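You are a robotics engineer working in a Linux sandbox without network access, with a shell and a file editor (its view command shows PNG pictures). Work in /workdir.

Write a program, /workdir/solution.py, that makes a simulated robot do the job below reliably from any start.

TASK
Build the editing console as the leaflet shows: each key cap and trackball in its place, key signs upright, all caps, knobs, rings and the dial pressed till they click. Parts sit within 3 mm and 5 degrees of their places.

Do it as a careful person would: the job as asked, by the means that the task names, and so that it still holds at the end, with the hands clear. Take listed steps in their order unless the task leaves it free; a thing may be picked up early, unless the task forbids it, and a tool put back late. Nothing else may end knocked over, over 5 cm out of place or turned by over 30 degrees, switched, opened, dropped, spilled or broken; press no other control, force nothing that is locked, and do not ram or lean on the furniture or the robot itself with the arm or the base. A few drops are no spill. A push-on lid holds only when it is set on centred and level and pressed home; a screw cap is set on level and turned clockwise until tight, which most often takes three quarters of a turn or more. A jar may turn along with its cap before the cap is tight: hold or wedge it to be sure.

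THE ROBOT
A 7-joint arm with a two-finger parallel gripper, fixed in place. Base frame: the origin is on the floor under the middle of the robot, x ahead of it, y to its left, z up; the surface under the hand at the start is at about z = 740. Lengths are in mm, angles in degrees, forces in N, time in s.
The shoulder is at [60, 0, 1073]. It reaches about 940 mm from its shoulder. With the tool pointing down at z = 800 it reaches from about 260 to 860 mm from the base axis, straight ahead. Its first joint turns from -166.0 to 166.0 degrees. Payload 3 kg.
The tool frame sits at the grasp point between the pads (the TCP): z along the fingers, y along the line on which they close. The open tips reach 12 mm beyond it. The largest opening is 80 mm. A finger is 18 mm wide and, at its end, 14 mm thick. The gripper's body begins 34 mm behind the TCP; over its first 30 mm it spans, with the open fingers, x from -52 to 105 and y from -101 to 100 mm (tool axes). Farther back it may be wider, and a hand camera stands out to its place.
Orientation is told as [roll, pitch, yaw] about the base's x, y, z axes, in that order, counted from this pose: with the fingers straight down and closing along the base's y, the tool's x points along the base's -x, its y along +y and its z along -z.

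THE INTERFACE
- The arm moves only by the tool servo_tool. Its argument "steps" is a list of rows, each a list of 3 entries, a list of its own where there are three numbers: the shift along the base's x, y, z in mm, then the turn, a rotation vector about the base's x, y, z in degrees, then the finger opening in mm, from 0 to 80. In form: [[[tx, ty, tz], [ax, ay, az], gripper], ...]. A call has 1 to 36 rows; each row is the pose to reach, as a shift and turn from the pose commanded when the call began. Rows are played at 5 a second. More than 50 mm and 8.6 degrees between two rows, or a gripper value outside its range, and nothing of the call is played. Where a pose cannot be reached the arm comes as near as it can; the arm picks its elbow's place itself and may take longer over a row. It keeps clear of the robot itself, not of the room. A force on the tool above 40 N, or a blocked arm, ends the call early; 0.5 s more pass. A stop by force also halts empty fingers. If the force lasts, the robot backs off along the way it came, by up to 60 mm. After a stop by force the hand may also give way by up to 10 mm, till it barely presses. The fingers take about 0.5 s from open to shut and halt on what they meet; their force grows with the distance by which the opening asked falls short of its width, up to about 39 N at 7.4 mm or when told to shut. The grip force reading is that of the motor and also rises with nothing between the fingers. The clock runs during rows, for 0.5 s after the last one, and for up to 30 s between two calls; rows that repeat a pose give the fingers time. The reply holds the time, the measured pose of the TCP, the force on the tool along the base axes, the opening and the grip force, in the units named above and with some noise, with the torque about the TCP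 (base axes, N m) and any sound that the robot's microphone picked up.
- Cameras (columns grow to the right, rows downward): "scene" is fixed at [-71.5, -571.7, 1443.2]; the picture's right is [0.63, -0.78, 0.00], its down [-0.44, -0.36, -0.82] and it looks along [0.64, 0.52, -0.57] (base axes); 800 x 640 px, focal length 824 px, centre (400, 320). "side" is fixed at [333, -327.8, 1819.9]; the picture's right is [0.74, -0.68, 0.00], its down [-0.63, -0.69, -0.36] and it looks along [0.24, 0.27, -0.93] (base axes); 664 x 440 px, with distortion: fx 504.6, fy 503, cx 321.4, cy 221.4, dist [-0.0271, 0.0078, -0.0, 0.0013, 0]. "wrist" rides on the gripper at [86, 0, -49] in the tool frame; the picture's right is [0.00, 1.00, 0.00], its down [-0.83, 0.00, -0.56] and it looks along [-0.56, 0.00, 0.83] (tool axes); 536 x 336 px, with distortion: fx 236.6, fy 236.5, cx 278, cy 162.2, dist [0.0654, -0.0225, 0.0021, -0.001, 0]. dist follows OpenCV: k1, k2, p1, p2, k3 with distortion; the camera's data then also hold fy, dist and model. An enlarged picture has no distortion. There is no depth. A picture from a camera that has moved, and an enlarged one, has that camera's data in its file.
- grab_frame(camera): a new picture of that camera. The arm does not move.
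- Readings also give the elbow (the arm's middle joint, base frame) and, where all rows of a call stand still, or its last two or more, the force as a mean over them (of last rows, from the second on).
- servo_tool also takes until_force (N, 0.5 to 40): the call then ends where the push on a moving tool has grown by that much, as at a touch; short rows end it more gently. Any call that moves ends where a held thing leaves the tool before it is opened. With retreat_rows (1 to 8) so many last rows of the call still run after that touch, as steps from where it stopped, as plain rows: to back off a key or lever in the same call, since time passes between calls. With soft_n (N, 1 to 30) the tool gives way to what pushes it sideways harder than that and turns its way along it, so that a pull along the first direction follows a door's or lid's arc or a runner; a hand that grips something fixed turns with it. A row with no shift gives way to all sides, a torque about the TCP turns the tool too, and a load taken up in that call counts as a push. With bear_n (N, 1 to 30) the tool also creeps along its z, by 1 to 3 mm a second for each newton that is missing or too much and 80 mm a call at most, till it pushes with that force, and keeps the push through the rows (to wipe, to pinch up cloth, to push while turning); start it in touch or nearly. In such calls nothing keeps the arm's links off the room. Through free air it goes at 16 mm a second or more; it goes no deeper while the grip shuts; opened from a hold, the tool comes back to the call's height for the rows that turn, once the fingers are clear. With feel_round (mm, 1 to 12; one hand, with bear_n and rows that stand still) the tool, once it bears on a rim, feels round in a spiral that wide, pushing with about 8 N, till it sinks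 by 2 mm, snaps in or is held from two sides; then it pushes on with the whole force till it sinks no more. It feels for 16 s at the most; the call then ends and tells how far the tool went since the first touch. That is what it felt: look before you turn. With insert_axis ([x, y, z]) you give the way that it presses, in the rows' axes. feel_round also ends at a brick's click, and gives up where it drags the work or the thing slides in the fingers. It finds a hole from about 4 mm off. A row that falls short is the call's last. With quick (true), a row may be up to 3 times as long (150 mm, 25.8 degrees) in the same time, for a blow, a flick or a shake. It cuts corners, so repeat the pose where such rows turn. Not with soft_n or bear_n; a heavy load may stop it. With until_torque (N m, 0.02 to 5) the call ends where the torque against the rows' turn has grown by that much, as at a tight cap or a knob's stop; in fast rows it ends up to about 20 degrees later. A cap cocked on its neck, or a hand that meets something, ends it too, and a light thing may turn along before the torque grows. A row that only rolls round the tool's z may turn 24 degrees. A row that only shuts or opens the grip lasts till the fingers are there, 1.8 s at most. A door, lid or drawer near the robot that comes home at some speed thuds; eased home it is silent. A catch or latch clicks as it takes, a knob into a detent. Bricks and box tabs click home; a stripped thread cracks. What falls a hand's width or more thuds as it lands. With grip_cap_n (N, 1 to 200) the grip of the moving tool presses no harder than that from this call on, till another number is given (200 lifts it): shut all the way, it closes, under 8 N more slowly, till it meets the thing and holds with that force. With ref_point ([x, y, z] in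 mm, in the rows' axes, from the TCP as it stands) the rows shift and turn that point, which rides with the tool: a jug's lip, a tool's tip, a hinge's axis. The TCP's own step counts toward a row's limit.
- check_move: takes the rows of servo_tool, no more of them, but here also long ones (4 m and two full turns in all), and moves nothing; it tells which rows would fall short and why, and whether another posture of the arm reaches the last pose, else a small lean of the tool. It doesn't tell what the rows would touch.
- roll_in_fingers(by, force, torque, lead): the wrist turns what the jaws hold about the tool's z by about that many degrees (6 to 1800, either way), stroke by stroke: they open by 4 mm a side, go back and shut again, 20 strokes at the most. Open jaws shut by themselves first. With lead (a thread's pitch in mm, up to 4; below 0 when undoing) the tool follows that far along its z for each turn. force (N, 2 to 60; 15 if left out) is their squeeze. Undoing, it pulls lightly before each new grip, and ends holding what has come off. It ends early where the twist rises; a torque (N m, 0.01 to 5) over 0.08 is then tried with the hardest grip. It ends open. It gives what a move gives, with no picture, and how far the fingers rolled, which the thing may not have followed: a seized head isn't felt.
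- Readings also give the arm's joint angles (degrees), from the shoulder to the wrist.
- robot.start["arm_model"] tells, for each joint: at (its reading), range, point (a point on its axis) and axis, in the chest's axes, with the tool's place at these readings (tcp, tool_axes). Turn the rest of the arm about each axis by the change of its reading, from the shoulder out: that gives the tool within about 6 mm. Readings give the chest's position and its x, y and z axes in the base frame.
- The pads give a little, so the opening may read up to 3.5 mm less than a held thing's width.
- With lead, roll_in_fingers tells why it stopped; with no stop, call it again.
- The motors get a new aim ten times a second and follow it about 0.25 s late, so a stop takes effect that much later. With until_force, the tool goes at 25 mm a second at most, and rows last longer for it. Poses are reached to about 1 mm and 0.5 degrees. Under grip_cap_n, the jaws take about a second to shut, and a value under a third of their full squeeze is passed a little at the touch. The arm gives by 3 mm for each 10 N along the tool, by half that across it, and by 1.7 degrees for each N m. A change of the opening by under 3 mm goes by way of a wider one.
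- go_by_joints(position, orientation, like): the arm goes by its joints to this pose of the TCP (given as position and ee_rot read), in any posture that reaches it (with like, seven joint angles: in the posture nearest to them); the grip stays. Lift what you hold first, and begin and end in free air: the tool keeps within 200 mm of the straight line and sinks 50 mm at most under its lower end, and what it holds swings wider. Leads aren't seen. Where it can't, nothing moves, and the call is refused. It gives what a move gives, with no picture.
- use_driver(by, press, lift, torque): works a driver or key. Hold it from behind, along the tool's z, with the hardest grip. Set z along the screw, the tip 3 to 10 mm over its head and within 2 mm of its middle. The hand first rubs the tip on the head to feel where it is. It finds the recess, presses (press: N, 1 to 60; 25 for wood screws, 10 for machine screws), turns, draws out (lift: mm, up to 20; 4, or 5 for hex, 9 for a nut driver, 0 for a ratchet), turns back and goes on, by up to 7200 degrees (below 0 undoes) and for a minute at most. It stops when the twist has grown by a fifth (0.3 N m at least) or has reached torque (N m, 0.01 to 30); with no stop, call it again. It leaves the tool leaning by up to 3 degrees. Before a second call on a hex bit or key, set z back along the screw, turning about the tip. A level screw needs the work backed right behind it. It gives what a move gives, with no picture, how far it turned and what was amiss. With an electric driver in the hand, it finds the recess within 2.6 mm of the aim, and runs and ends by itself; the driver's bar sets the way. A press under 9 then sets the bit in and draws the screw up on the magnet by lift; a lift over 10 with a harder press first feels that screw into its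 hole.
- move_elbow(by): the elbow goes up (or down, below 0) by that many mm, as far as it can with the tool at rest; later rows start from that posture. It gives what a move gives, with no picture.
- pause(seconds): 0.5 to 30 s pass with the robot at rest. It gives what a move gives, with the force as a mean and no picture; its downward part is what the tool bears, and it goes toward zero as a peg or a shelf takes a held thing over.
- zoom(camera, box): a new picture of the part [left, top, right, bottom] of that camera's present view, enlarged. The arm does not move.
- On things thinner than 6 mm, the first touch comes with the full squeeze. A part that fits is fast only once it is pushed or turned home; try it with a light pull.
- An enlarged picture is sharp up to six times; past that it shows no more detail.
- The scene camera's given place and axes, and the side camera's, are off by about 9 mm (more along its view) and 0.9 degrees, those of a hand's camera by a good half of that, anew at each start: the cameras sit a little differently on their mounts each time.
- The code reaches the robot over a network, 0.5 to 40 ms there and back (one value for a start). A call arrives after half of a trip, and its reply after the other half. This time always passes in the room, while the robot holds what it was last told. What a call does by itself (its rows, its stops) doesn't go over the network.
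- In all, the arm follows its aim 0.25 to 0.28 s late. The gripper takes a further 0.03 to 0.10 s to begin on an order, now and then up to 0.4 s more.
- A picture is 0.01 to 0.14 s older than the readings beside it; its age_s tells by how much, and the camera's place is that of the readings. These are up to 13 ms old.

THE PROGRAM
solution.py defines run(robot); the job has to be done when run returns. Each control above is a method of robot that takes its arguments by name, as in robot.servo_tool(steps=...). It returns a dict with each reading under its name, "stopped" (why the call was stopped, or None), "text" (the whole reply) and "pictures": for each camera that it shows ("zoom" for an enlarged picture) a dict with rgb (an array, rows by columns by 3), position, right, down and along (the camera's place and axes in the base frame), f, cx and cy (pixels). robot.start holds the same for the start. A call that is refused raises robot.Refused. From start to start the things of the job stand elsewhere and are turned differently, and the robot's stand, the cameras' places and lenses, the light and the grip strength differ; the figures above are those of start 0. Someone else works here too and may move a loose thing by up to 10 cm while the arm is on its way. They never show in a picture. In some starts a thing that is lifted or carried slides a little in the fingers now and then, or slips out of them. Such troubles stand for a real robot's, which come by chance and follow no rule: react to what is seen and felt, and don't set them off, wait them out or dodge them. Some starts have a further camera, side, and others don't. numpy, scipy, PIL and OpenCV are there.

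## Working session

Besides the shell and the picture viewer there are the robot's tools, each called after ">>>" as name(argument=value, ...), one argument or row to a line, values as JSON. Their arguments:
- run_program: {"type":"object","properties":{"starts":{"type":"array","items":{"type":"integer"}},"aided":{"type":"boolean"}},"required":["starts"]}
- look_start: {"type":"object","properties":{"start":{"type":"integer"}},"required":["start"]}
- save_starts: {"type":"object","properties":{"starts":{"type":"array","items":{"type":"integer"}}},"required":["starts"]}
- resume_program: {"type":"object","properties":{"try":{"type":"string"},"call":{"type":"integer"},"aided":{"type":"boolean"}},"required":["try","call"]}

Start 0 reads:
t: 0.0
position: [448.5, 185.2, 1025.7]
ee_rot: [0.0, 0.0, 0.0]
wrist_force: [1.0, 0.5, 0.0]
ft_torque: [0.0, -0.03, 0.01]
grip_width: 80.4
grasp_force: 0.1
joint angles: [24.3, -17.0, 1.2, 144.2, 0.4, 52.8, 25.1]
elbow: [45.0, -2.2, 1401.9]
chest position: [-0.2, -0.0, 1073.1]
chest axes: [[1.0, 0.0004, 0.0], [-0.0004, 1.0, 0.0], [0.0, 0.0, 1.0]]
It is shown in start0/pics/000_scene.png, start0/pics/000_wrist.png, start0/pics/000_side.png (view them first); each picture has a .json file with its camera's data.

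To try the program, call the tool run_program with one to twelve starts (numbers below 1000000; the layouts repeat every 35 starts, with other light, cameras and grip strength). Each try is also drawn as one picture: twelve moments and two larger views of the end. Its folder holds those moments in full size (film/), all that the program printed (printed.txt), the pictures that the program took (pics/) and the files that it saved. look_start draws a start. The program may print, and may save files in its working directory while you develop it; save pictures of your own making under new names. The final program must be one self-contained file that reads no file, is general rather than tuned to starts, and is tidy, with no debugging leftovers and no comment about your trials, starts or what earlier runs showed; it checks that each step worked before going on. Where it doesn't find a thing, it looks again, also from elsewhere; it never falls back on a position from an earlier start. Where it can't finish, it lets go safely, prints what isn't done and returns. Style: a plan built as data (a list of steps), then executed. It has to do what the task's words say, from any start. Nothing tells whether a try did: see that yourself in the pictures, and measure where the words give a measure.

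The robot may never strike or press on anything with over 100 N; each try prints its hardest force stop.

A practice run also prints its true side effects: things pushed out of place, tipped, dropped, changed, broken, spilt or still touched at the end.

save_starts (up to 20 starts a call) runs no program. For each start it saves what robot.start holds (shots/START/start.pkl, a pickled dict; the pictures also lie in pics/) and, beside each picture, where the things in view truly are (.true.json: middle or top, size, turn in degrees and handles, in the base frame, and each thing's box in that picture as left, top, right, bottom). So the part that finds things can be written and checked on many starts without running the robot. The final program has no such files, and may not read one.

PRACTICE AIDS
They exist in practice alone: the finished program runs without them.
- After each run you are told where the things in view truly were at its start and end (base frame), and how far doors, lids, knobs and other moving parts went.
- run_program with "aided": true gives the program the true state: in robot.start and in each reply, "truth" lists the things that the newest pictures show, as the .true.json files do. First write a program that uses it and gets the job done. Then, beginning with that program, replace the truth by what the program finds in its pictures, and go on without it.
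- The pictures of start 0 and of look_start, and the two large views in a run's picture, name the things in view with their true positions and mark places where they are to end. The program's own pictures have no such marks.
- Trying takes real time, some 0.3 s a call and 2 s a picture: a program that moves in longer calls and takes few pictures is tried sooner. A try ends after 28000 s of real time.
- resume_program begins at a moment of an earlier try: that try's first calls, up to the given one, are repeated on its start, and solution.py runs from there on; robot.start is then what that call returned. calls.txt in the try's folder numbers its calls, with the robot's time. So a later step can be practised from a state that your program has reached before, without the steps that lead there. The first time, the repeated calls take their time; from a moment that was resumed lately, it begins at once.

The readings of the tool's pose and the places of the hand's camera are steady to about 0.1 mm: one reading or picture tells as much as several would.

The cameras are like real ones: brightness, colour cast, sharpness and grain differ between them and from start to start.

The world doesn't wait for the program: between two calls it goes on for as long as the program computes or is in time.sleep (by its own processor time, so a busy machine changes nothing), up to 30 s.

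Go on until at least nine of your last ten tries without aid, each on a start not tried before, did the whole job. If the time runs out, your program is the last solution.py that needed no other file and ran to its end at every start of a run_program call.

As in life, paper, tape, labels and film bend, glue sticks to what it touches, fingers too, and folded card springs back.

```bash
cd /workdir; ls -laR . | head -50; cat start0/pics/*.json; nproc; free -g; python3 -c "import cv2, scipy, numpy; print(cv2.__version__, scipy.__version__, numpy.__version__)"
```

```text
.:
total 16
drwxr-xr-x  4 agent agent 4096 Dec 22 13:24 .
drwxr-xr-x 22 root  root  4096 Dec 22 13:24 ..
drwxr-xr-x  2 agent agent 4096 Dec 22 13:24 pics
drwxr-xr-x  3 agent agent 4096 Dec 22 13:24 start0

./pics:
total 8
drwxr-xr-x 2 agent agent 4096 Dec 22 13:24 .
drwxr-xr-x 4 agent agent 4096 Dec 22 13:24 ..

./start0:
total 12
drwxr-xr-x 3 agent agent 4096 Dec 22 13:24 .
drwxr-xr-x 4 agent agent 4096 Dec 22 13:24 ..
drwxr-xr-x 2 agent agent 4096 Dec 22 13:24 pics

./start0/pics:
total 1412
drwxr-xr-x 2 agent agent   4096 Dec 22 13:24 .
drwxr-xr-x 3 agent agent   4096 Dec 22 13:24 ..
-rw-r--r-- 1 agent agent    195 Jan  1  1970 000_scene.json
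-rw-r--r-- 1 agent agent 739703 Jan  1  1970 000_scene.png
-rw-r--r-- 1 agent agent    273 Jan  1  1970 000_side.json
-rw-r--r-- 1 agent agent 426577 Jan  1  1970 000_side.png
-rw-r--r-- 1 agent agent    270 Jan  1  1970 000_wrist.json
-rw-r--r-- 1 agent agent 250447 Jan  1  1970 000_wrist.png
{"position": [-71.5, -571.7, 1443.2], "right": [0.6313, -0.7755, 0.0], "down": [-0.4409, -0.359, -0.8226], "along": [0.638, 0.5194, -0.5686], "f": 824.1, "cx": 400.0, "cy": 320.0, "age_s": 0.045}{"position": [333.0, -327.8, 1819.9], "right": [0.7375, -0.6753, 0.0], "down": [-0.6298, -0.6878, -0.3609], "along": [0.2437, 0.2662, -0.9326], "f": 504.6, "cx": 321.4, "cy": 221.4, "fy": 503.0, "dist": [-0.0271, 0.0078, -0.0, 0.0013, 0], "model": "radial", "age_s": 0.052}{"position": [363.2, 184.2, 1074.2], "right": [-0.0024, 1.0, 0.0011], "down": [0.8278, 0.0013, 0.5611], "along": [0.5611, 0.0023, -0.8278], "f": 236.6, "cx": 278.0, "cy": 162.2, "fy": 236.5, "dist": [0.0654, -0.0225, 0.0021, -0.001, 0], "model": "radial", "age_s": 0.03}2
               total        used        free      shared  buff/cache   available
Mem:               3           0           3           0           0           3
Swap:              0           0           0
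4.12.0 1.16.1 2.3.5
```

View /workdir/start0/pics/000_scene.png

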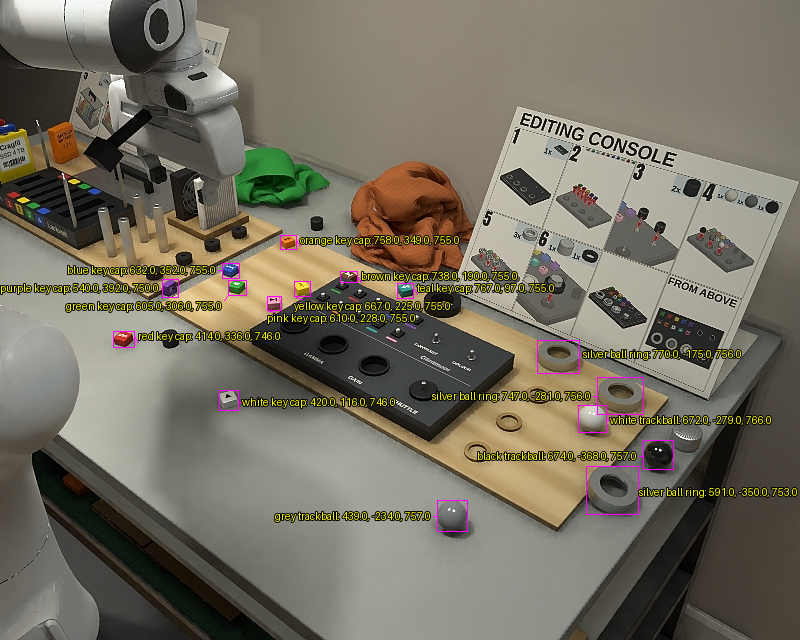

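View /workdir/start0/pics/000_wrist.png

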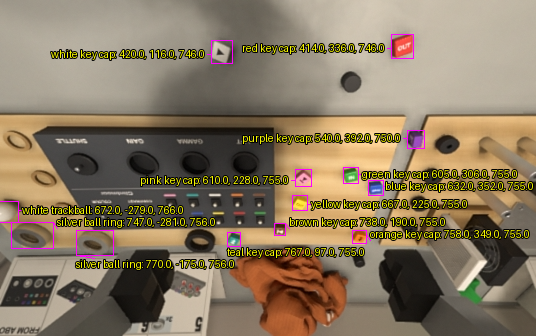

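View /workdir/start0/pics/000_side.png

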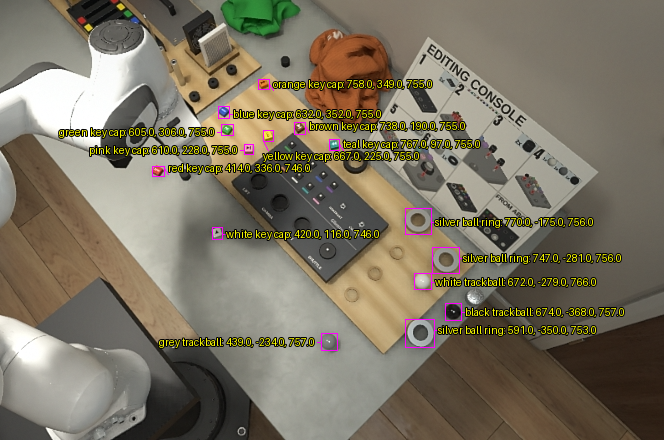

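>>> save_starts(
  starts=[0,1,2,3,4,5,6,7,8,9,10,11,12,13,14,15,16,17,18,19],
)

```text
shots/0: start.pkl, pics/000_scene.true.json, pics/000_wrist.true.json, pics/000_side.true.json
shots/1: start.pkl, pics/000_scene.true.json, pics/000_wrist.true.json, pics/000_side.true.json
shots/2: start.pkl, pics/000_scene.true.json, pics/000_wrist.true.json, pics/000_side.true.json
shots/3: start.pkl, pics/000_scene.true.json, pics/000_wrist.true.json, pics/000_side.true.json
shots/4: start.pkl, pics/000_scene.true.json, pics/000_wrist.true.json, pics/000_side.true.json
shots/5: start.pkl, pics/000_scene.true.json, pics/000_wrist.true.json, pics/000_side.true.json
shots/6: start.pkl, pics/000_scene.true.json, pics/000_wrist.true.json, pics/000_side.true.json
shots/7: start.pkl, pics/000_scene.true.json, pics/000_wrist.true.json, pics/000_side.true.json
shots/8: start.pkl, pics/000_scene.true.json, pics/000_wrist.true.json, pics/000_side.true.json
shots/9: start.pkl, pics/000_scene.true.json, pics/000_wrist.true.json, pics/000_side.true.json
shots/10: start.pkl, pics/000_scene.true.json, pics/000_wrist.true.json, pics/000_side.true.json
shots/11: start.pkl, pics/000_scene.true.json, pics/000_wrist.true.json, pics/000_side.true.json
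shots/12: start.pkl, pics/000_scene.true.json, pics/000_wrist.true.json, pics/000_side.true.json
shots/13: start.pkl, pics/000_scene.true.json, pics/000_wrist.true.json, pics/000_side.true.json
shots/14: start.pkl, pics/000_scene.true.json, pics/000_wrist.true.json, pics/000_side.true.json
shots/15: start.pkl, pics/000_scene.true.json, pics/000_wrist.true.json, pics/000_side.true.json
shots/16: start.pkl, pics/000_scene.true.json, pics/000_wrist.true.json, pics/000_side.true.json
shots/17: start.pkl, pics/000_scene.true.json, pics/000_wrist.true.json, pics/000_side.true.json
shots/18: start.pkl, pics/000_scene.true.json, pics/000_wrist.true.json, pics/000_side.true.json
shots/19: start.pkl, pics/000_scene.true.json, pics/000_wrist.true.json, pics/000_side.true.json
```

```bash
cd /workdir; ls -R shots | head -30; ls pics | head; cat shots/0/*.true.json shots/0/pics/*scene*.true.json 2>/dev/null | head -c 9000
```

```text
shots:
0
1
10
11
12
13
14
15
16
17
18
19
2
3
4
5
6
7
8
9

shots/0:
pics
start.pkl

shots/0/pics:
000_scene.json
000_scene.png
000_scene.true.json
{"time_s": 0.0, "things": [{"name": "black trackball", "centre": [674.0, -368.0, 757.0], "size": [34.0, 34.0, 34.0], "yaw": 80.0, "tilt": 0, "foot_top_z": [740.0, 774.0], "box": [643, 440, 673, 469]}, {"name": "grey trackball", "centre": [439.0, -234.0, 757.0], "size": [34.0, 34.0, 34.0], "yaw": 13.0, "tilt": 0, "foot_top_z": [740.0, 774.0], "box": [437, 500, 467, 531]}, {"name": "white trackball", "centre": [672.0, -279.0, 766.0], "size": [34.0, 34.0, 34.0], "yaw": -29.0, "tilt": 0, "foot_top_z": [749.0, 783.0], "box": [578, 405, 606, 432]}, {"name": "green key cap", "centre": [605.0, 306.0, 755.0], "size": [20.0, 20.0, 13.0], "yaw": 106.0, "tilt": 0, "foot_top_z": [749.0, 762.0], "box": [228, 280, 246, 295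]}, {"name": "red key cap", "centre": [414.0, 336.0, 746.0], "size": [20.0, 20.0, 13.0], "yaw": 108.0, "tilt": 0, "foot_top_z": [740.0, 753.0], "box": [113, 331, 134, 347]}, {"name": "yellow key cap", "centre": [667.0, 225.0, 755.0], "size": [20.0, 20.0, 13.0], "yaw": 65.0, "tilt": 0, "foot_top_z": [749.0, 762.0], "box": [294, 281, 310, 296]}, {"name": "blue key cap", "centre": [632.0, 352.0, 755.0], "size": [20.0, 20.0, 13.0], "yaw": 99.0, "tilt": 0, "foot_top_z": [749.0, 762.0], "box": [222, 263, 239, 278]}, {"name": "purple key cap", "centre": [540.0, 392.0, 750.0], "size": [20.0, 20.0, 13.0], "yaw": -173.0, "tilt": 90, "foot_top_z": [740.0, 760.0], "box": [162, 279, 178, 297]}, {"name": "brown key cap", "centre": [738.0, 190.0, 755.0], "size": [20.0, 20.0, 13.0], "yaw": 82.0, "tilt": 0, "foot_top_z": [749.0, 762.0], "box": [340, 271, 357, 282]}, {"name": "orange key cap", "centre": [758.0, 349.0, 755.0], "size": [20.0, 20.0, 13.0], "yaw": 165.0, "tilt": 0, "foot_top_z": [749.0, 762.0], "box": [280, 235, 296, 249]}, {"name": "white key cap", "centre": [420.0, 116.0, 746.0], "size": [20.0, 20.0, 13.0], "yaw": 67.0, "tilt": 0, "foot_top_z": [740.0, 753.0], "box": [219, 390, 238, 410]}, {"name": "teal key cap", "centre": [767.0, 97.0, 755.0], "size": [20.0, 20.0, 13.0], "yaw": 152.0, "tilt": 0, "foot_top_z": [749.0, 762.0], "box": [397, 283, 413, 298]}, {"name": "pink key cap", "centre": [610.0, 228.0, 755.0], "size": [20.0, 20.0, 13.0], "yaw": -44.0, "tilt": 0, "foot_top_z": [749.0, 762.0], "box": [267, 296, 281, 310]}, {"name": "silver ball ring", "centre": [591.0, -350.0, 753.0], "size": [56.0, 53.0, 15.0], "yaw": 96.0, "tilt": 11, "foot_top_z": [740.0, 766.0], "box": [586, 466, 638, 514]}, {"name": "silver ball ring", "centre": [747.0, -281.0, 756.0], "size": [56.0,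 53.0, 15.0], "yaw": 139.0, "tilt": 0, "foot_top_z": [749.0, 764.0], "box": [597, 377, 643, 414]}, {"name": "silver ball ring", "centre": [770.0, -175.0, 756.0], "size": [56.0, 53.0, 15.0], "yaw": -21.0, "tilt": 0, "foot_top_z": [749.0, 764.0], "box": [537, 340, 579, 373]}]}
```

>>> save_starts(
  starts=[20,21,22,23,24,25,26,27,28,29,30,31,32,33,34],
)

```text
shots/20: start.pkl, pics/000_scene.true.json, pics/000_wrist.true.json, pics/000_side.true.json
shots/21: start.pkl, pics/000_scene.true.json, pics/000_wrist.true.json, pics/000_side.true.json
shots/22: start.pkl, pics/000_scene.true.json, pics/000_wrist.true.json, pics/000_side.true.json
shots/23: start.pkl, pics/000_scene.true.json, pics/000_wrist.true.json, pics/000_side.true.json
shots/24: start.pkl, pics/000_scene.true.json, pics/000_wrist.true.json, pics/000_side.true.json
shots/25: start.pkl, pics/000_scene.true.json, pics/000_wrist.true.json, pics/000_side.true.json
shots/26: start.pkl, pics/000_scene.true.json, pics/000_wrist.true.json, pics/000_side.true.json
shots/27: start.pkl, pics/000_scene.true.json, pics/000_wrist.true.json, pics/000_side.true.json
shots/28: start.pkl, pics/000_scene.true.json, pics/000_wrist.true.json, pics/000_side.true.json
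shots/29: start.pkl, pics/000_scene.true.json, pics/000_wrist.true.json, pics/000_side.true.json
shots/30: start.pkl, pics/000_scene.true.json, pics/000_wrist.true.json, pics/000_side.true.json
shots/31: start.pkl, pics/000_scene.true.json, pics/000_wrist.true.json, pics/000_side.true.json
shots/32: start.pkl, pics/000_scene.true.json, pics/000_wrist.true.json, pics/000_side.true.json
shots/33: start.pkl, pics/000_scene.true.json, pics/000_wrist.true.json, pics/000_side.true.json
shots/34: start.pkl, pics/000_scene.true.json, pics/000_wrist.true.json, pics/000_side.true.json
```

```bash
cd /workdir; python3 -c "
import pickle
d=pickle.load(open('shots/0/start.pkl','rb'))
for k,v in d.items():
    if k!='pictures': print(k,':',v)
for k,v in d['pictures'].items(): print(k,{a:(b if a!='rgb' else b.shape) for a,b in v.items()})
"; python3 -c "import torch" ; python3 -c "import sklearn"; python3 -c "import matplotlib"; python3 -c "import mujoco"; pip list 2>/dev/null; which gcc g++ cc
```

```text
stopped : None
text : t: 0.0
position: [448.5, 185.2, 1025.7]
ee_rot: [0.0, 0.0, 0.0]
wrist_force: [1.0, 0.5, 0.0]
ft_torque: [0.0, -0.03, 0.01]
grip_width: 80.4
grasp_force: 0.1
joint angles: [24.3, -17.0, 1.2, 144.2, 0.4, 52.8, 25.1]
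elbow: [45.0, -2.2, 1401.9]
chest position: [-0.2, -0.0, 1073.1]
chest axes: [[1.0, 0.0004, 0.0], [-0.0004, 1.0, 0.0], [0.0, 0.0, 1.0]]
t : 0.0
position : [448.5, 185.2, 1025.7]
ee_rot : [0.0, 0.0, 0.0]
wrist_force : [1.0, 0.5, 0.0]
ft_torque : [0.0, -0.03, 0.01]
grip_width : 80.4
grasp_force : 0.1
joint angles : [24.3, -17.0, 1.2, 144.2, 0.4, 52.8, 25.1]
elbow : [45.0, -2.2, 1401.9]
chest position : [-0.2, -0.0, 1073.1]
chest axes : [[1.0, 0.0004, 0.0], [-0.0004, 1.0, 0.0], [0.0, 0.0, 1.0]]
arm_model : {'at': [24.26, -16.98, 1.18, 144.21, 0.43, 52.76, 25.1], 'range': [[-164.0, 164.0], [-99.0, 99.0], [-164.0, 164.0], [6.0, 174.0], [-164.0, 164.0], [-33.0, 179.0], [-209.0, 119.0]], 'point': [[60.0, 0.0, 0.0], [60.0, 0.0, 0.0], [-24.1, -37.9, 302.2], [47.1, -4.0, 326.3], [368.8, 147.6, 159.7], [368.8, 147.6, 159.7], [448.5, 185.0, 52.7]], 'axis': [[0.0, 0.0, 1.0], [-0.4109, 0.9117, 0.0], [-0.2662, -0.12, 0.9564], [-0.4287, 0.9034, -0.006], [0.7209, 0.3381, -0.605], [-0.4246, 0.9054, 0.0], [0.0001, 0.0, -1.0]], 'slides': [False, False, False, False, False, False, False], 'tcp': [448.5, 185.0, -47.3], 'tool_axes': [[-1.0, -0.0004, -0.0001], [-0.0004, 1.0, 0.0], [0.0001, 0.0, -1.0]]}
scene {'position': array([ -71.5, -571.7, 1443.2]), 'right': array([ 0.6313, -0.7755,  0.    ]), 'down': array([-0.4409, -0.359 , -0.8226]), 'along': array([ 0.638 ,  0.5194, -0.5686]), 'f': 824.1, 'cx': 400.0, 'cy': 320.0, 'age_s': 0.045, 'rgb': (640, 800, 3)}
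wrist {'position': array([ 363.2,  184.2, 1074.2]), 'right': array([-0.0024,  1.    ,  0.0011]), 'down': array([0.8278, 0.0013, 0.5611]), 'along': array([ 0.5611,  0.0023, -0.8278]), 'f': 236.6, 'cx': 278.0, 'cy': 162.2, 'fy': 236.5, 'dist': array([ 0.0654, -0.0225,  0.0021, -0.001 ,  0.    ]), 'model': 'radial', 'age_s': 0.03, 'rgb': (336, 536, 3)}
side {'position': array([ 333. , -327.8, 1819.9]), 'right': array([ 0.7375, -0.6753,  0.    ]), 'down': array([-0.6298, -0.6878, -0.3609]), 'along': array([ 0.2437,  0.2662, -0.9326]), 'f': 504.6, 'cx': 321.4, 'cy': 221.4, 'fy': 503.0, 'dist': array([-0.0271,  0.0078, -0.    ,  0.0013,  0.    ]), 'model': 'radial', 'age_s': 0.052, 'rgb': (440, 664, 3)}Traceback (most recent call last):
  File "<string>", line 1, in <module>
    import torch
ModuleNotFoundError: No module named 'torch'
Traceback (most recent call last):
  File "<string>", line 1, in <module>
    import sklearn
ModuleNotFoundError: No module named 'sklearn'
Traceback (most recent call last):
  File "<string>", line 1, in <module>
    import matplotlib
ModuleNotFoundError: No module named 'matplotlib'
which: no gcc in (/usr/local/sbin:/usr/local/bin:/usr/sbin:/usr/bin:/sbin:/bin)
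which: no g++ in (/usr/local/sbin:/usr/local/bin:/usr/sbin:/usr/bin:/sbin:/bin)
which: no cc in (/usr/local/sbin:/usr/local/bin:/usr/sbin:/usr/bin:/sbin:/bin)
```

View /workdir/shots/1/pics/000_scene.png

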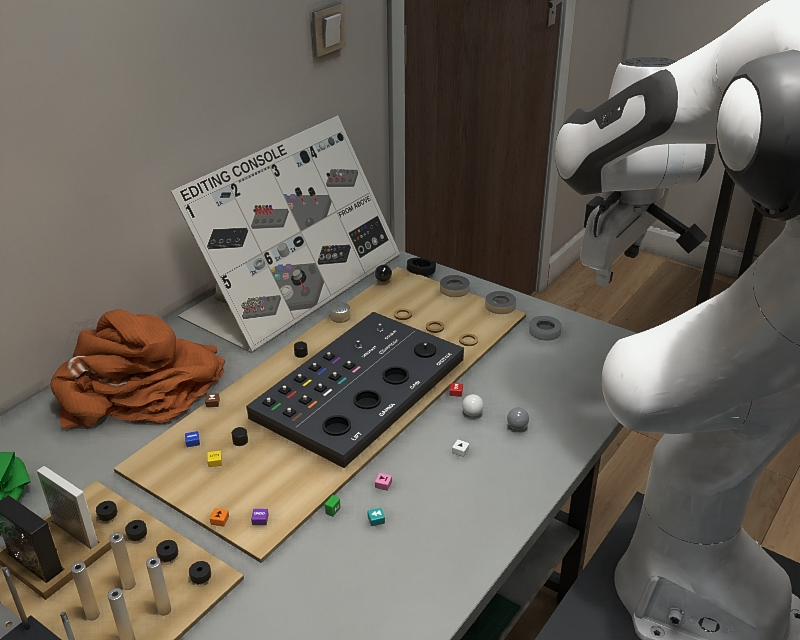

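```bash
cd /workdir; mkdir -p v; cat > mont.py <<'E'
import cv2,sys,numpy as np
def mont(ims,cols,out,size=None):
    ims=[cv2.imread(i) if isinstance(i,str) else i for i in ims]
    if size: ims=[cv2.resize(i,size,interpolation=cv2.INTER_AREA if size[0]<i.shape[1] else cv2.INTER_CUBIC) for i in ims]
    h=max(i.shape[0] for i in ims);w=max(i.shape[1] for i in ims)
    rows=(len(ims)+cols-1)//cols
    M=np.zeros((rows*h,cols*w,3),np.uint8)
    for k,i in enumerate(ims):
        if i.ndim==2: i=cv2.cvtColor(i,cv2.COLOR_GRAY2BGR)
        M[k//cols*h:k//cols*h+i.shape[0],k%cols*w:k%cols*w+i.shape[1]]=i
    cv2.imwrite(out,M)
E
python3 -c "
from mont import *
mont([f'shots/{i}/pics/000_scene.png' for i in range(2,8)],3,'v/m1.png',(660,528))
mont([f'shots/{i}/pics/000_scene.png' for i in range(8,20)],4,'v/m2.png',(500,400))
mont([f'shots/{i}/pics/000_wrist.png' for i in range(0,12)],3,'v/m3.png')
import json,glob,pickle
for s in range(35):
    th={}
    for f in glob.glob(f'shots/{s}/pics/*.true.json'):
        for t in json.load(open(f))['things']: th[(t['name'],tuple(t['centre']))]=t
    d=pickle.load(open(f'shots/{s}/start.pkl','rb'))
    print(s,len(th),d['position'],d['ee_rot'],d['chest position'],list(d['pictures']),d['pictures']['scene']['position'],d['pictures']['wrist']['f'],d['pictures']['wrist']['rgb'].shape,[(t['name'],t['tilt']) for t in th.values() if t['tilt'] and 'trackball' not in t['name']], min(t['foot_top_z'][0] for t in th.values()))
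"

```

```text
0 16 [448.5, 185.2, 1025.7] [0.0, 0.0, 0.0] [-0.2, -0.0, 1073.1] ['scene', 'wrist', 'side'] [ -71.5 -571.7 1443.2] 236.6 (336, 536, 3) [('purple key cap', 90), ('silver ball ring', 11)] 740.0
1 16 [287.0, -261.8, 1009.4] [0.0, 0.0, 0.0] [-0.1, -0.0, 1072.9] ['scene', 'wrist', 'side'] [ -83.3  778.2 1629. ] 236.6 (336, 536, 3) [('green key cap', 90)] 740.0
2 16 [454.2, 183.6, 1086.2] [0.0, 0.0, 0.0] [0.1, 0.0, 1073.0] ['scene', 'wrist', 'side'] [ 173.5 -728.8 1959.2] 236.6 (336, 536, 3) [] 740.0
3 16 [393.9, -134.3, 1011.6] [0.0, 0.0, 0.0] [0.0, 0.1, 1073.0] ['scene', 'wrist', 'side'] [  289.9 -1144.1  1653.3] 236.6 (336, 536, 3) [('teal key cap', 34), ('pink key cap', 31)] 740.0
4 16 [401.8, -271.9, 1020.6] [0.0, 0.0, 0.0] [-0.0, -0.1, 1073.1] ['scene', 'wrist', 'side'] [ 241.8  448.8 1667.5] 236.6 (336, 536, 3) [('silver ball ring', 14), ('silver ball ring', 12)] 737.0
5 16 [520.3, 24.7, 1039.2] [0.0, 0.0, 0.0] [-0.0, 0.1, 1072.9] ['scene', 'wrist', 'side'] [ 222.6  728.2 1446.4] 236.6 (336, 536, 3) [('purple key cap', 90)] 740.0
6 16 [552.0, -85.9, 1066.9] [0.0, 0.0, 0.0] [-0.1, -0.2, 1073.1] ['scene', 'wrist', 'side'] [ 432.2  685.6 1500.5] 236.6 (336, 536, 3) [('purple key cap', 37), ('brown key cap', 90)] 740.0
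7 16 [339.8, 395.7, 1082.5] [0.0, 0.0, 0.0] [0.1, 0.1, 1073.1] ['scene', 'wrist', 'side'] [-167.2  595.2 1639.4] 236.6 (336, 536, 3) [] 740.0
8 16 [367.3, 422.3, 1016.2] [0.0, 0.0, 0.0] [-0.1, -0.0, 1072.9] ['scene', 'wrist', 'side'] [ 4.7500e+01 -8.0000e-01  2.1717e+03] 236.6 (336, 536, 3) [('teal key cap', 90)] 740.0
9 16 [451.8, -114.5, 995.3] [0.0, 0.0, 0.0] [0.1, -0.0, 1073.0] ['scene', 'wrist', 'side'] [ 298.9  475.8 1549.6] 236.6 (336, 536, 3) [('silver ball ring', 14)] 737.0
10 16 [549.5, -7.0, 1012.3] [0.0, 0.0, 0.0] [0.1, 0.1, 1072.9] ['scene', 'wrist', 'side'] [ 242.2 1001.  1565.1] 236.6 (336, 536, 3) [('white key cap', 38), ('silver ball ring', 11)] 738.0
11 16 [138.3, 367.0, 1078.7] [0.0, 0.0, 0.0] [0.1, 0.1, 1073.1] ['scene', 'wrist', 'side'] [-390.2  782.6 1468.4] 236.6 (336, 536, 3) [('yellow key cap', 33), ('pink key cap', 90), ('silver ball ring', 18), ('silver ball ring', 13)] 736.0
12 16 [412.7, -255.1, 1019.8] [0.0, 0.0, 0.0] [0.1, 0.1, 1073.0] ['scene', 'wrist', 'side'] [ 190.7  602.8 1373.8] 236.6 (336, 536, 3) [('purple key cap', 90), ('pink key cap', 30), ('silver ball ring', 13)] 738.0
13 16 [252.1, 472.8, 1013.5] [0.0, 0.0, 0.0] [0.0, 0.2, 1073.0] ['scene', 'wrist', 'side'] [ 963.4 -281.2 1390.6] 236.6 (336, 536, 3) [('blue key cap', 90), ('silver ball ring', 15), ('silver ball ring', 10)] 739.0
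14 16 [456.3, -164.8, 1079.0] [0.0, 0.0, 0.1] [-0.0, -0.0, 1073.1] ['scene', 'wrist', 'side'] [  -3.2  731.  1817. ] 236.6 (336, 536, 3) [('silver ball ring', 12)] 738.0
15 16 [454.4, 10.2, 1019.8] [0.0, 0.0, 0.0] [-0.1, 0.1, 1073.1] ['scene', 'wrist', 'side'] [ 375.6 -789.9 1645.8] 236.6 (336, 536, 3) [('yellow key cap', 90), ('silver ball ring', 13)] 740.0
16 16 [528.2, 27.7, 1073.0] [0.0, 0.0, 0.0] [-0.1, -0.1, 1073.1] ['scene', 'wrist', 'side'] [ 702.7  122.7 2197.9] 236.6 (336, 536, 3) [] 740.0
17 16 [406.1, 385.3, 1005.5] [0.0, 0.0, 0.0] [0.0, -0.1, 1073.1] ['scene', 'wrist', 'side'] [ 291.  -819.6 1430.4] 236.6 (336, 536, 3) [('green key cap', 37), ('silver ball ring', 19)] 737.0
18 16 [425.9, 187.9, 1061.2] [0.0, 0.0, 0.0] [0.0, -0.0, 1073.1] ['scene', 'wrist', 'side'] [ 115.5 -693.3 1846.2] 236.6 (336, 536, 3) [('green key cap', 24), ('red key cap', 34), ('silver ball ring', 15)] 739.0
19 16 [470.4, -118.7, 1034.9] [0.0, 0.0, 0.0] [0.1, 0.2, 1073.0] ['scene', 'wrist', 'side'] [ 259.4  578.5 1467.4] 236.6 (336, 536, 3) [('green key cap', 36), ('red key cap', 90), ('silver ball ring', 11)] 738.0
20 16 [496.9, -54.5, 1088.4] [0.0, 0.0, 0.0] [-0.0, -0.0, 1073.0] ['scene', 'wrist', 'side'] [  75.3 -668.7 1501.4] 236.6 (336, 536, 3) [('yellow key cap', 33), ('white key cap', 33)] 740.0
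21 16 [548.4, -76.4, 1091.5] [0.0, 0.0, 0.0] [0.0, -0.0, 1073.1] ['scene', 'wrist', 'side'] [ 186.6  597.9 1437.6] 236.6 (336, 536, 3) [('white key cap', 33)] 740.0
22 16 [429.6, 261.0, 1056.8] [0.0, 0.0, 0.0] [-0.0, -0.0, 1073.0] ['scene', 'wrist', 'side'] [ 484.4 -107.7 1851.6] 236.6 (336, 536, 3) [] 740.0
23 16 [426.3, -231.5, 1059.5] [0.0, 0.0, 0.0] [-0.1, 0.0, 1072.9] ['scene', 'wrist', 'side'] [ 350.   741.7 1078.2] 236.6 (336, 536, 3) [('green key cap', 90), ('purple key cap', 35)] 740.0
24 16 [483.5, -109.8, 1040.0] [0.0, 0.0, 0.0] [-0.0, -0.1, 1072.9] ['scene', 'wrist', 'side'] [ 437.  -800.3 1619.5] 236.6 (336, 536, 3) [] 740.0
25 16 [479.9, 277.3, 1102.6] [0.0, 0.0, 0.0] [-0.2, 0.0, 1072.9] ['scene', 'wrist', 'side'] [ 407.5 -157.6 1825.5] 236.6 (336, 536, 3) [('silver ball ring', 12)] 738.0
26 16 [359.9, 417.6, 1086.1] [0.0, 0.0, 0.0] [0.0, -0.2, 1073.0] ['scene', 'wrist', 'side'] [ 409.5  784.5 1421.7] 236.6 (336, 536, 3) [('orange key cap', 90), ('silver ball ring', 12)] 740.0
27 16 [413.4, -198.2, 1035.2] [0.0, 0.0, 0.0] [0.2, -0.0, 1073.0] ['scene', 'wrist', 'side'] [ 272.5  737.8 1387.1] 236.6 (336, 536, 3) [('pink key cap', 34)] 740.0
28 16 [414.4, 332.5, 1013.8] [0.0, 0.0, 0.0] [-0.1, -0.0, 1073.0] ['scene', 'wrist', 'side'] [  85.8 -568.3 1606.4] 236.6 (336, 536, 3) [('silver ball ring', 13)] 739.0
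29 16 [467.2, -172.5, 1034.0] [0.0, 0.0, 0.0] [0.0, 0.1, 1073.0] ['scene', 'wrist', 'side'] [ 135.5  520.9 1484.9] 236.6 (336, 536, 3) [('pink key cap', 90), ('silver ball ring', 11)] 738.0
30 16 [390.8, 125.7, 1043.5] [0.0, 0.0, 0.0] [0.1, 0.1, 1072.9] ['scene', 'wrist', 'side'] [ 313.2  640.2 1464.4] 236.6 (336, 536, 3) [('red key cap', 33), ('orange key cap', 35), ('teal key cap', 90)] 740.0
31 16 [15.4, 445.8, 1073.8] [0.0, 0.0, 0.0] [0.0, -0.0, 1072.9] ['scene', 'wrist', 'side'] [ -76.6  470.6 1680.8] 236.6 (336, 536, 3) [('red key cap', 37)] 740.0
32 16 [421.9, 305.8, 1064.6] [0.0, 0.0, 0.0] [-0.1, 0.1, 1072.9] ['scene', 'wrist', 'side'] [ 352.9  858.8 1211.3] 236.6 (336, 536, 3) [('silver ball ring', 12)] 740.0
33 16 [128.9, -532.5, 1049.0] [0.0, 0.0, 0.0] [0.3, -0.0, 1072.9] ['scene', 'wrist', 'side'] [ 380.   315.5 1928.2] 236.6 (336, 536, 3) [] 740.0
34 16 [388.4, 290.8, 999.9] [0.0, 0.0, 0.0] [0.1, 0.2, 1073.0] ['scene', 'wrist', 'side'] [-172.4  566.6 1701.1] 236.6 (336, 536, 3) [] 740.0
```

View /workdir/v/m1.png

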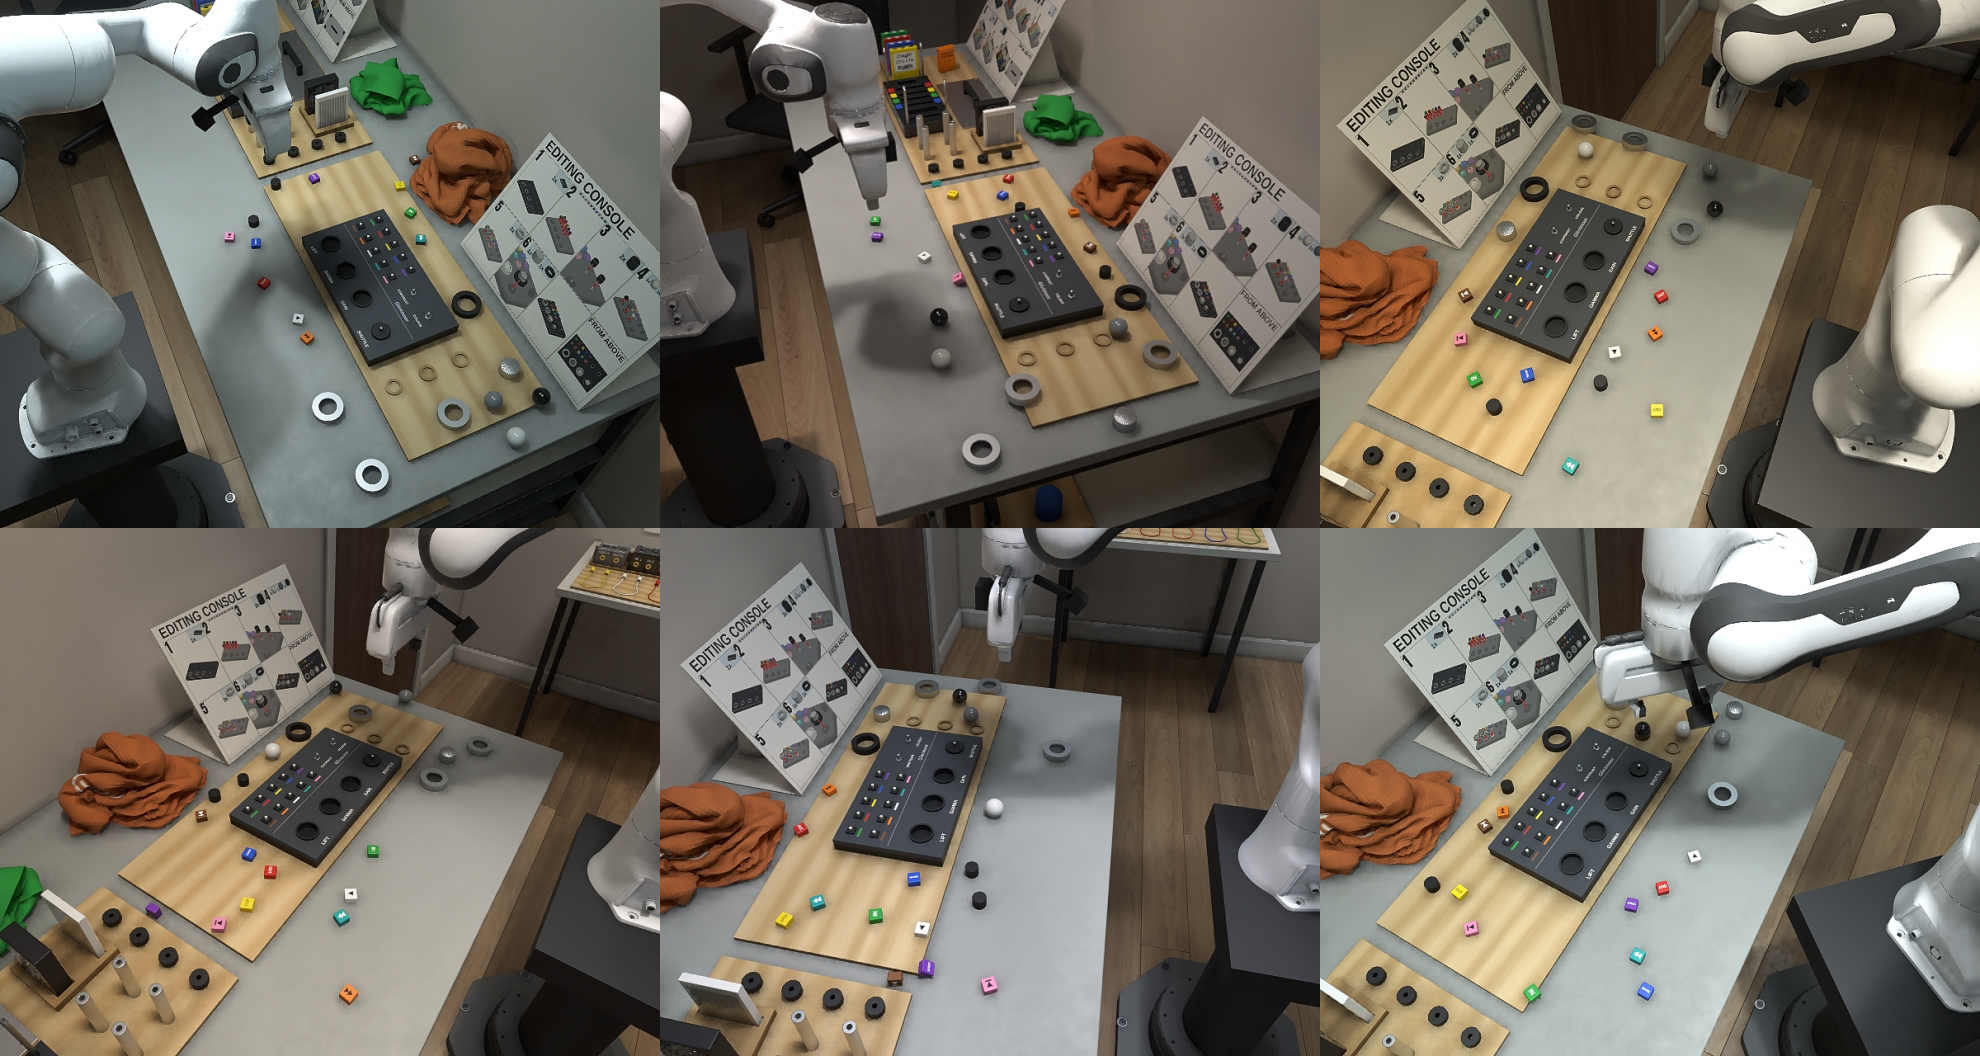

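View /workdir/v/m3.png

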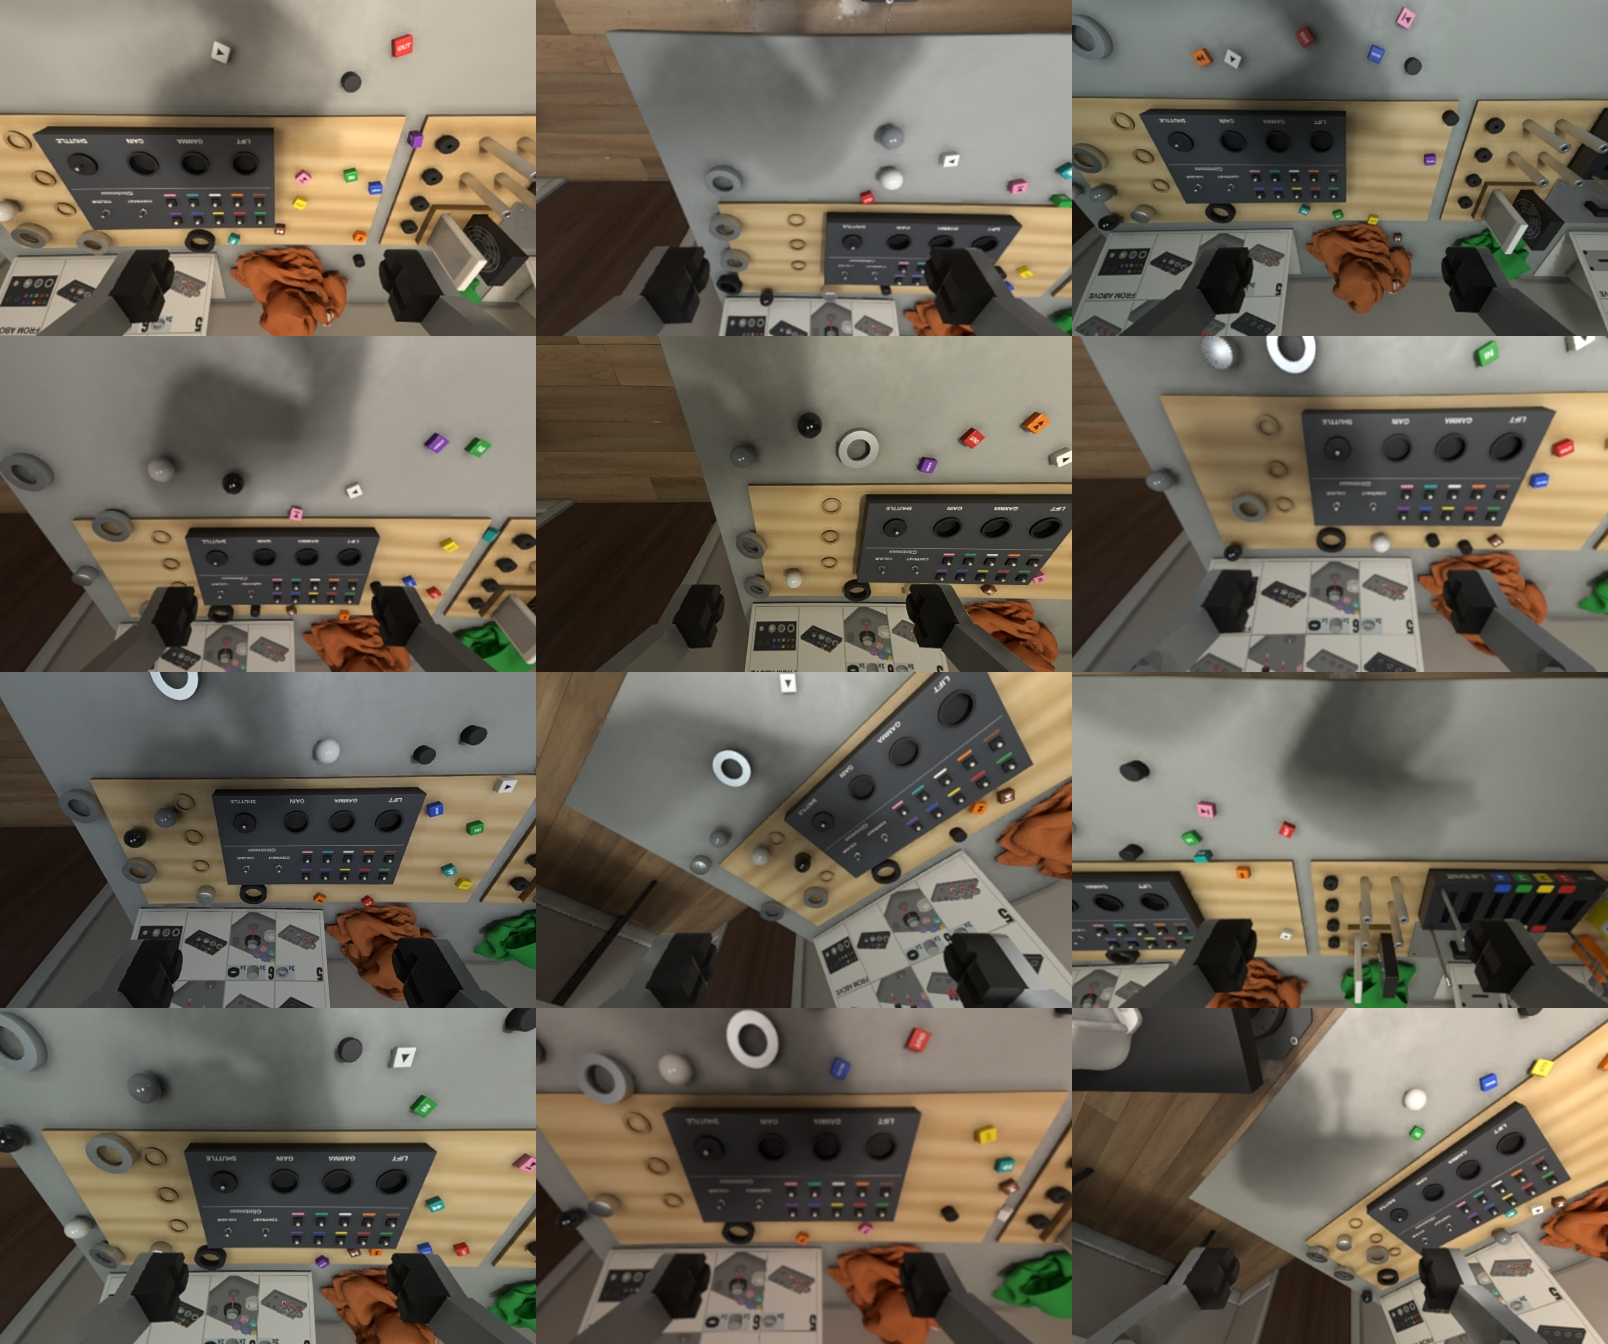

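```bash
cd /workdir; cat > solution.py <<'E'
import numpy as np, cv2, pickle, time
from scipy.spatial.transform import Rotation as Rot
def run(robot):
    print(robot.start.keys())
    print(robot.start.get('truth'))
    def z(cam,box,name):
        t=time.time()
        r=robot.zoom(camera=cam,box=box)
        p=r['pictures']['zoom']
        print(name,time.time()-t,r.keys(),r['text'],{a:(b if a!='rgb' else b.shape) for a,b in p.items()})
    z('scene',[450,90,800,410],'leaf')
    z('scene',[480,120,650,250],'leaf1')
    z('scene',[600,150,800,290],'leaf2')
    z('scene',[460,200,620,340],'leaf3')
    z('scene',[570,260,760,400],'leaf4')
    z('scene',[250,265,520,445],'con')
    t=time.time()
    r=robot.servo_tool(steps=[[[10*i,-18*i,-5*i],[0,0,0],80] for i in range(1,11)])
    print(time.time()-t,r.keys(),r['text'],list(r['pictures']))
    print(r.get('truth'))
    r=robot.grab_frame(camera='wrist')
    print(time.time()-t,r.keys(),r['text'],list(r['pictures']))
    z('wrist',[130,60,430,240],'con')
E
```

```text
(no output)
```

>>> run_program(
  starts=[0],
  aided=true,
)

```text
start 0: the program ran to its end; ended at 3 s after 9 calls; force stops 0; side effects: none; picture: runs/003_start0/film.png
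truly, at the start (base frame, mm): black trackball middle [674.0, -368.0, 757.0], turned 80.0 degrees; grey trackball middle [439.0, -234.0, 757.0], turned 13.0 degrees; white trackball middle [672.0, -279.0, 766.0], turned -29.0 degrees; green key cap middle [605.0, 306.0, 755.0], turned 106.0 degrees; red key cap middle [414.0, 336.0, 746.0], turned 108.0 degrees; yellow key cap middle [667.0, 225.0, 755.0], turned 65.0 degrees; blue key cap middle [632.0, 352.0, 755.0], turned 99.0 degrees; purple key cap middle [540.0, 392.0, 750.0], turned -173.0 degrees; brown key cap middle [738.0, 190.0, 755.0], turned 82.0 degrees; orange key cap middle [758.0, 349.0, 755.0], turned 165.0 degrees; white key cap middle [420.0, 116.0, 746.0], turned 67.0 degrees; teal key cap middle [767.0, 97.0, 755.0], turned 152.0 degrees; pink key cap middle [610.0, 228.0, 755.0], turned -44.0 degrees; silver ball ring middle [591.0, -350.0, 753.0], turned 96.0 degrees; silver ball ring middle [747.0, -281.0, 756.0], turned 139.0 degrees; silver ball ring middle [770.0, -175.0, 756.0], turned -21.0 degrees
truly, at the end (base frame, mm): black trackball middle [674.0, -368.0, 757.0], turned 80.0 degrees; grey trackball middle [439.0, -234.0, 757.0], turned 13.0 degrees; white trackball middle [672.0, -279.0, 766.0], turned -29.0 degrees; green key cap middle [605.0, 306.0, 755.0], turned 106.0 degrees; red key cap middle [414.0, 336.0, 746.0], turned 108.0 degrees; yellow key cap middle [667.0, 225.0, 755.0], turned 65.0 degrees; blue key cap middle [632.0, 352.0, 755.0], turned 99.0 degrees; purple key cap middle [540.0, 392.0, 750.0], turned -173.0 degrees; brown key cap middle [738.0, 190.0, 755.0], turned 82.0 degrees; orange key cap middle [758.0, 349.0, 755.0], turned 165.0 degrees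; white key cap middle [420.0, 116.0, 746.0], turned 67.0 degrees; teal key cap middle [767.0, 97.0, 755.0], turned 152.0 degrees; pink key cap middle [610.0, 228.0, 755.0], turned -44.0 degrees; silver ball ring middle [591.0, -350.0, 753.0], turned 96.0 degrees; silver ball ring middle [747.0, -281.0, 756.0], turned 139.0 degrees; silver ball ring middle [770.0, -175.0, 756.0], turned -21.0 degrees
entre': [672.0, -279.0, 766.0], 'size': [34.0, 34.0, 34.0], 'yaw': -29.0, 'tilt': 0, 'foot_top_z': [749.0, 783.0]}, {'name': 'green key cap', 'centre': [605.0, 306.0, 755.0], 'size': [20.0, 20.0, 13.0], 'yaw': 106.0, 'tilt': 0, 'foot_top_z': [749.0, 762.0]}, {'name': 'red key cap', 'centre': [414.0, 336.0, 746.0], 'size': [20.0, 20.0, 13.0], 'yaw': 108.0, 'tilt': 0, 'foot_top_z': [740.0, 753.0]}, {'name': 'yellow key cap', 'centre': [667.0, 225.0, 755.0], 'size': [20.0, 20.0, 13.0], 'yaw': 65.0, 'tilt': 0, 'foot_top_z': [749.0, 762.0]}, {'name': 'blue key cap', 'centre': [632.0, 352.0, 755.0], 'size': [20.0, 20.0, 13.0], 'yaw': 99.0, 'tilt': 0, 'foot_top_z': [749.0, 762.0]}, {'name': 'purple key cap', 'centre': [540.0, 392.0, 750.0], 'size': [20.0, 20.0, 13.0], 'yaw': -173.0, 'tilt': 90, 'foot_top_z': [740.0, 760.0]}, {'name': 'brown key cap', 'centre': [738.0, 190.0, 755.0], 'size': [20.0, 20.0, 13.0], 'yaw': 82.0, 'tilt': 0, 'foot_top_z': [749.0, 762.0]}, {'name': 'orange key cap', 'centre': [758.0, 349.0, 755.0], 'size': [20.0, 20.0, 13.0], 'yaw': 165.0, 'tilt': 0, 'foot_top_z': [749.0, 762.0]}, {'name': 'white key cap', 'centre': [420.0, 116.0, 746.0], 'size': [20.0, 20.0, 13.0], 'yaw': 67.0, 'tilt': 0, 'foot_top_z': [740.0, 753.0]}, {'name': 'teal key cap', 'centre': [767.0, 97.0, 755.0], 'size': [20.0, 20.0, 13.0], 'yaw': 152.0, 'tilt': 0, 'foot_top_z': [749.0, 762.0]},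 {'name': 'pink key cap', 'centre': [610.0, 228.0, 755.0], 'size': [20.0, 20.0, 13.0], 'yaw': -44.0, 'tilt': 0, 'foot_top_z': [749.0, 762.0]}, {'name': 'silver ball ring', 'centre': [591.0, -350.0, 753.0], 'size': [56.0, 53.0, 15.0], 'yaw': 96.0, 'tilt': 11, 'foot_top_z': [740.0, 766.0]}, {'name': 'silver ball ring', 'centre': [747.0, -281.0, 756.0], 'size': [56.0, 53.0, 15.0], 'yaw': 139.0, 'tilt': 0, 'foot_top_z': [749.0, 764.0]}, {'name': 'silver ball ring', 'centre': [770.0, -175.0, 756.0], 'size': [56.0, 53.0, 15.0], 'yaw': -21.0, 'tilt': 0, 'foot_top_z': [749.0, 764.0]}]
2.149411678314209 dict_keys(['stopped', 'text', 'taken', 'truth', 'pictures']) taken ['wrist']
con 0.5535557270050049 dict_keys(['stopped', 'text', '1.83 times; it has an f, cx and cy of its own', 'truth', 'pictures']) 1.83 times; it has an f, cx and cy of its own {'position': array([ 463.8,    3.7, 1024.1]), 'right': array([-0.0029,  1.    ,  0.0022]), 'down': array([0.8282, 0.0011, 0.5603]), 'along': array([ 0.5603,  0.0034, -0.8282]), 'f': 431.8, 'cx': 264.1, 'cy': 187.9, 'age_s': 0.052, 'rgb': (332, 536, 3)}
```

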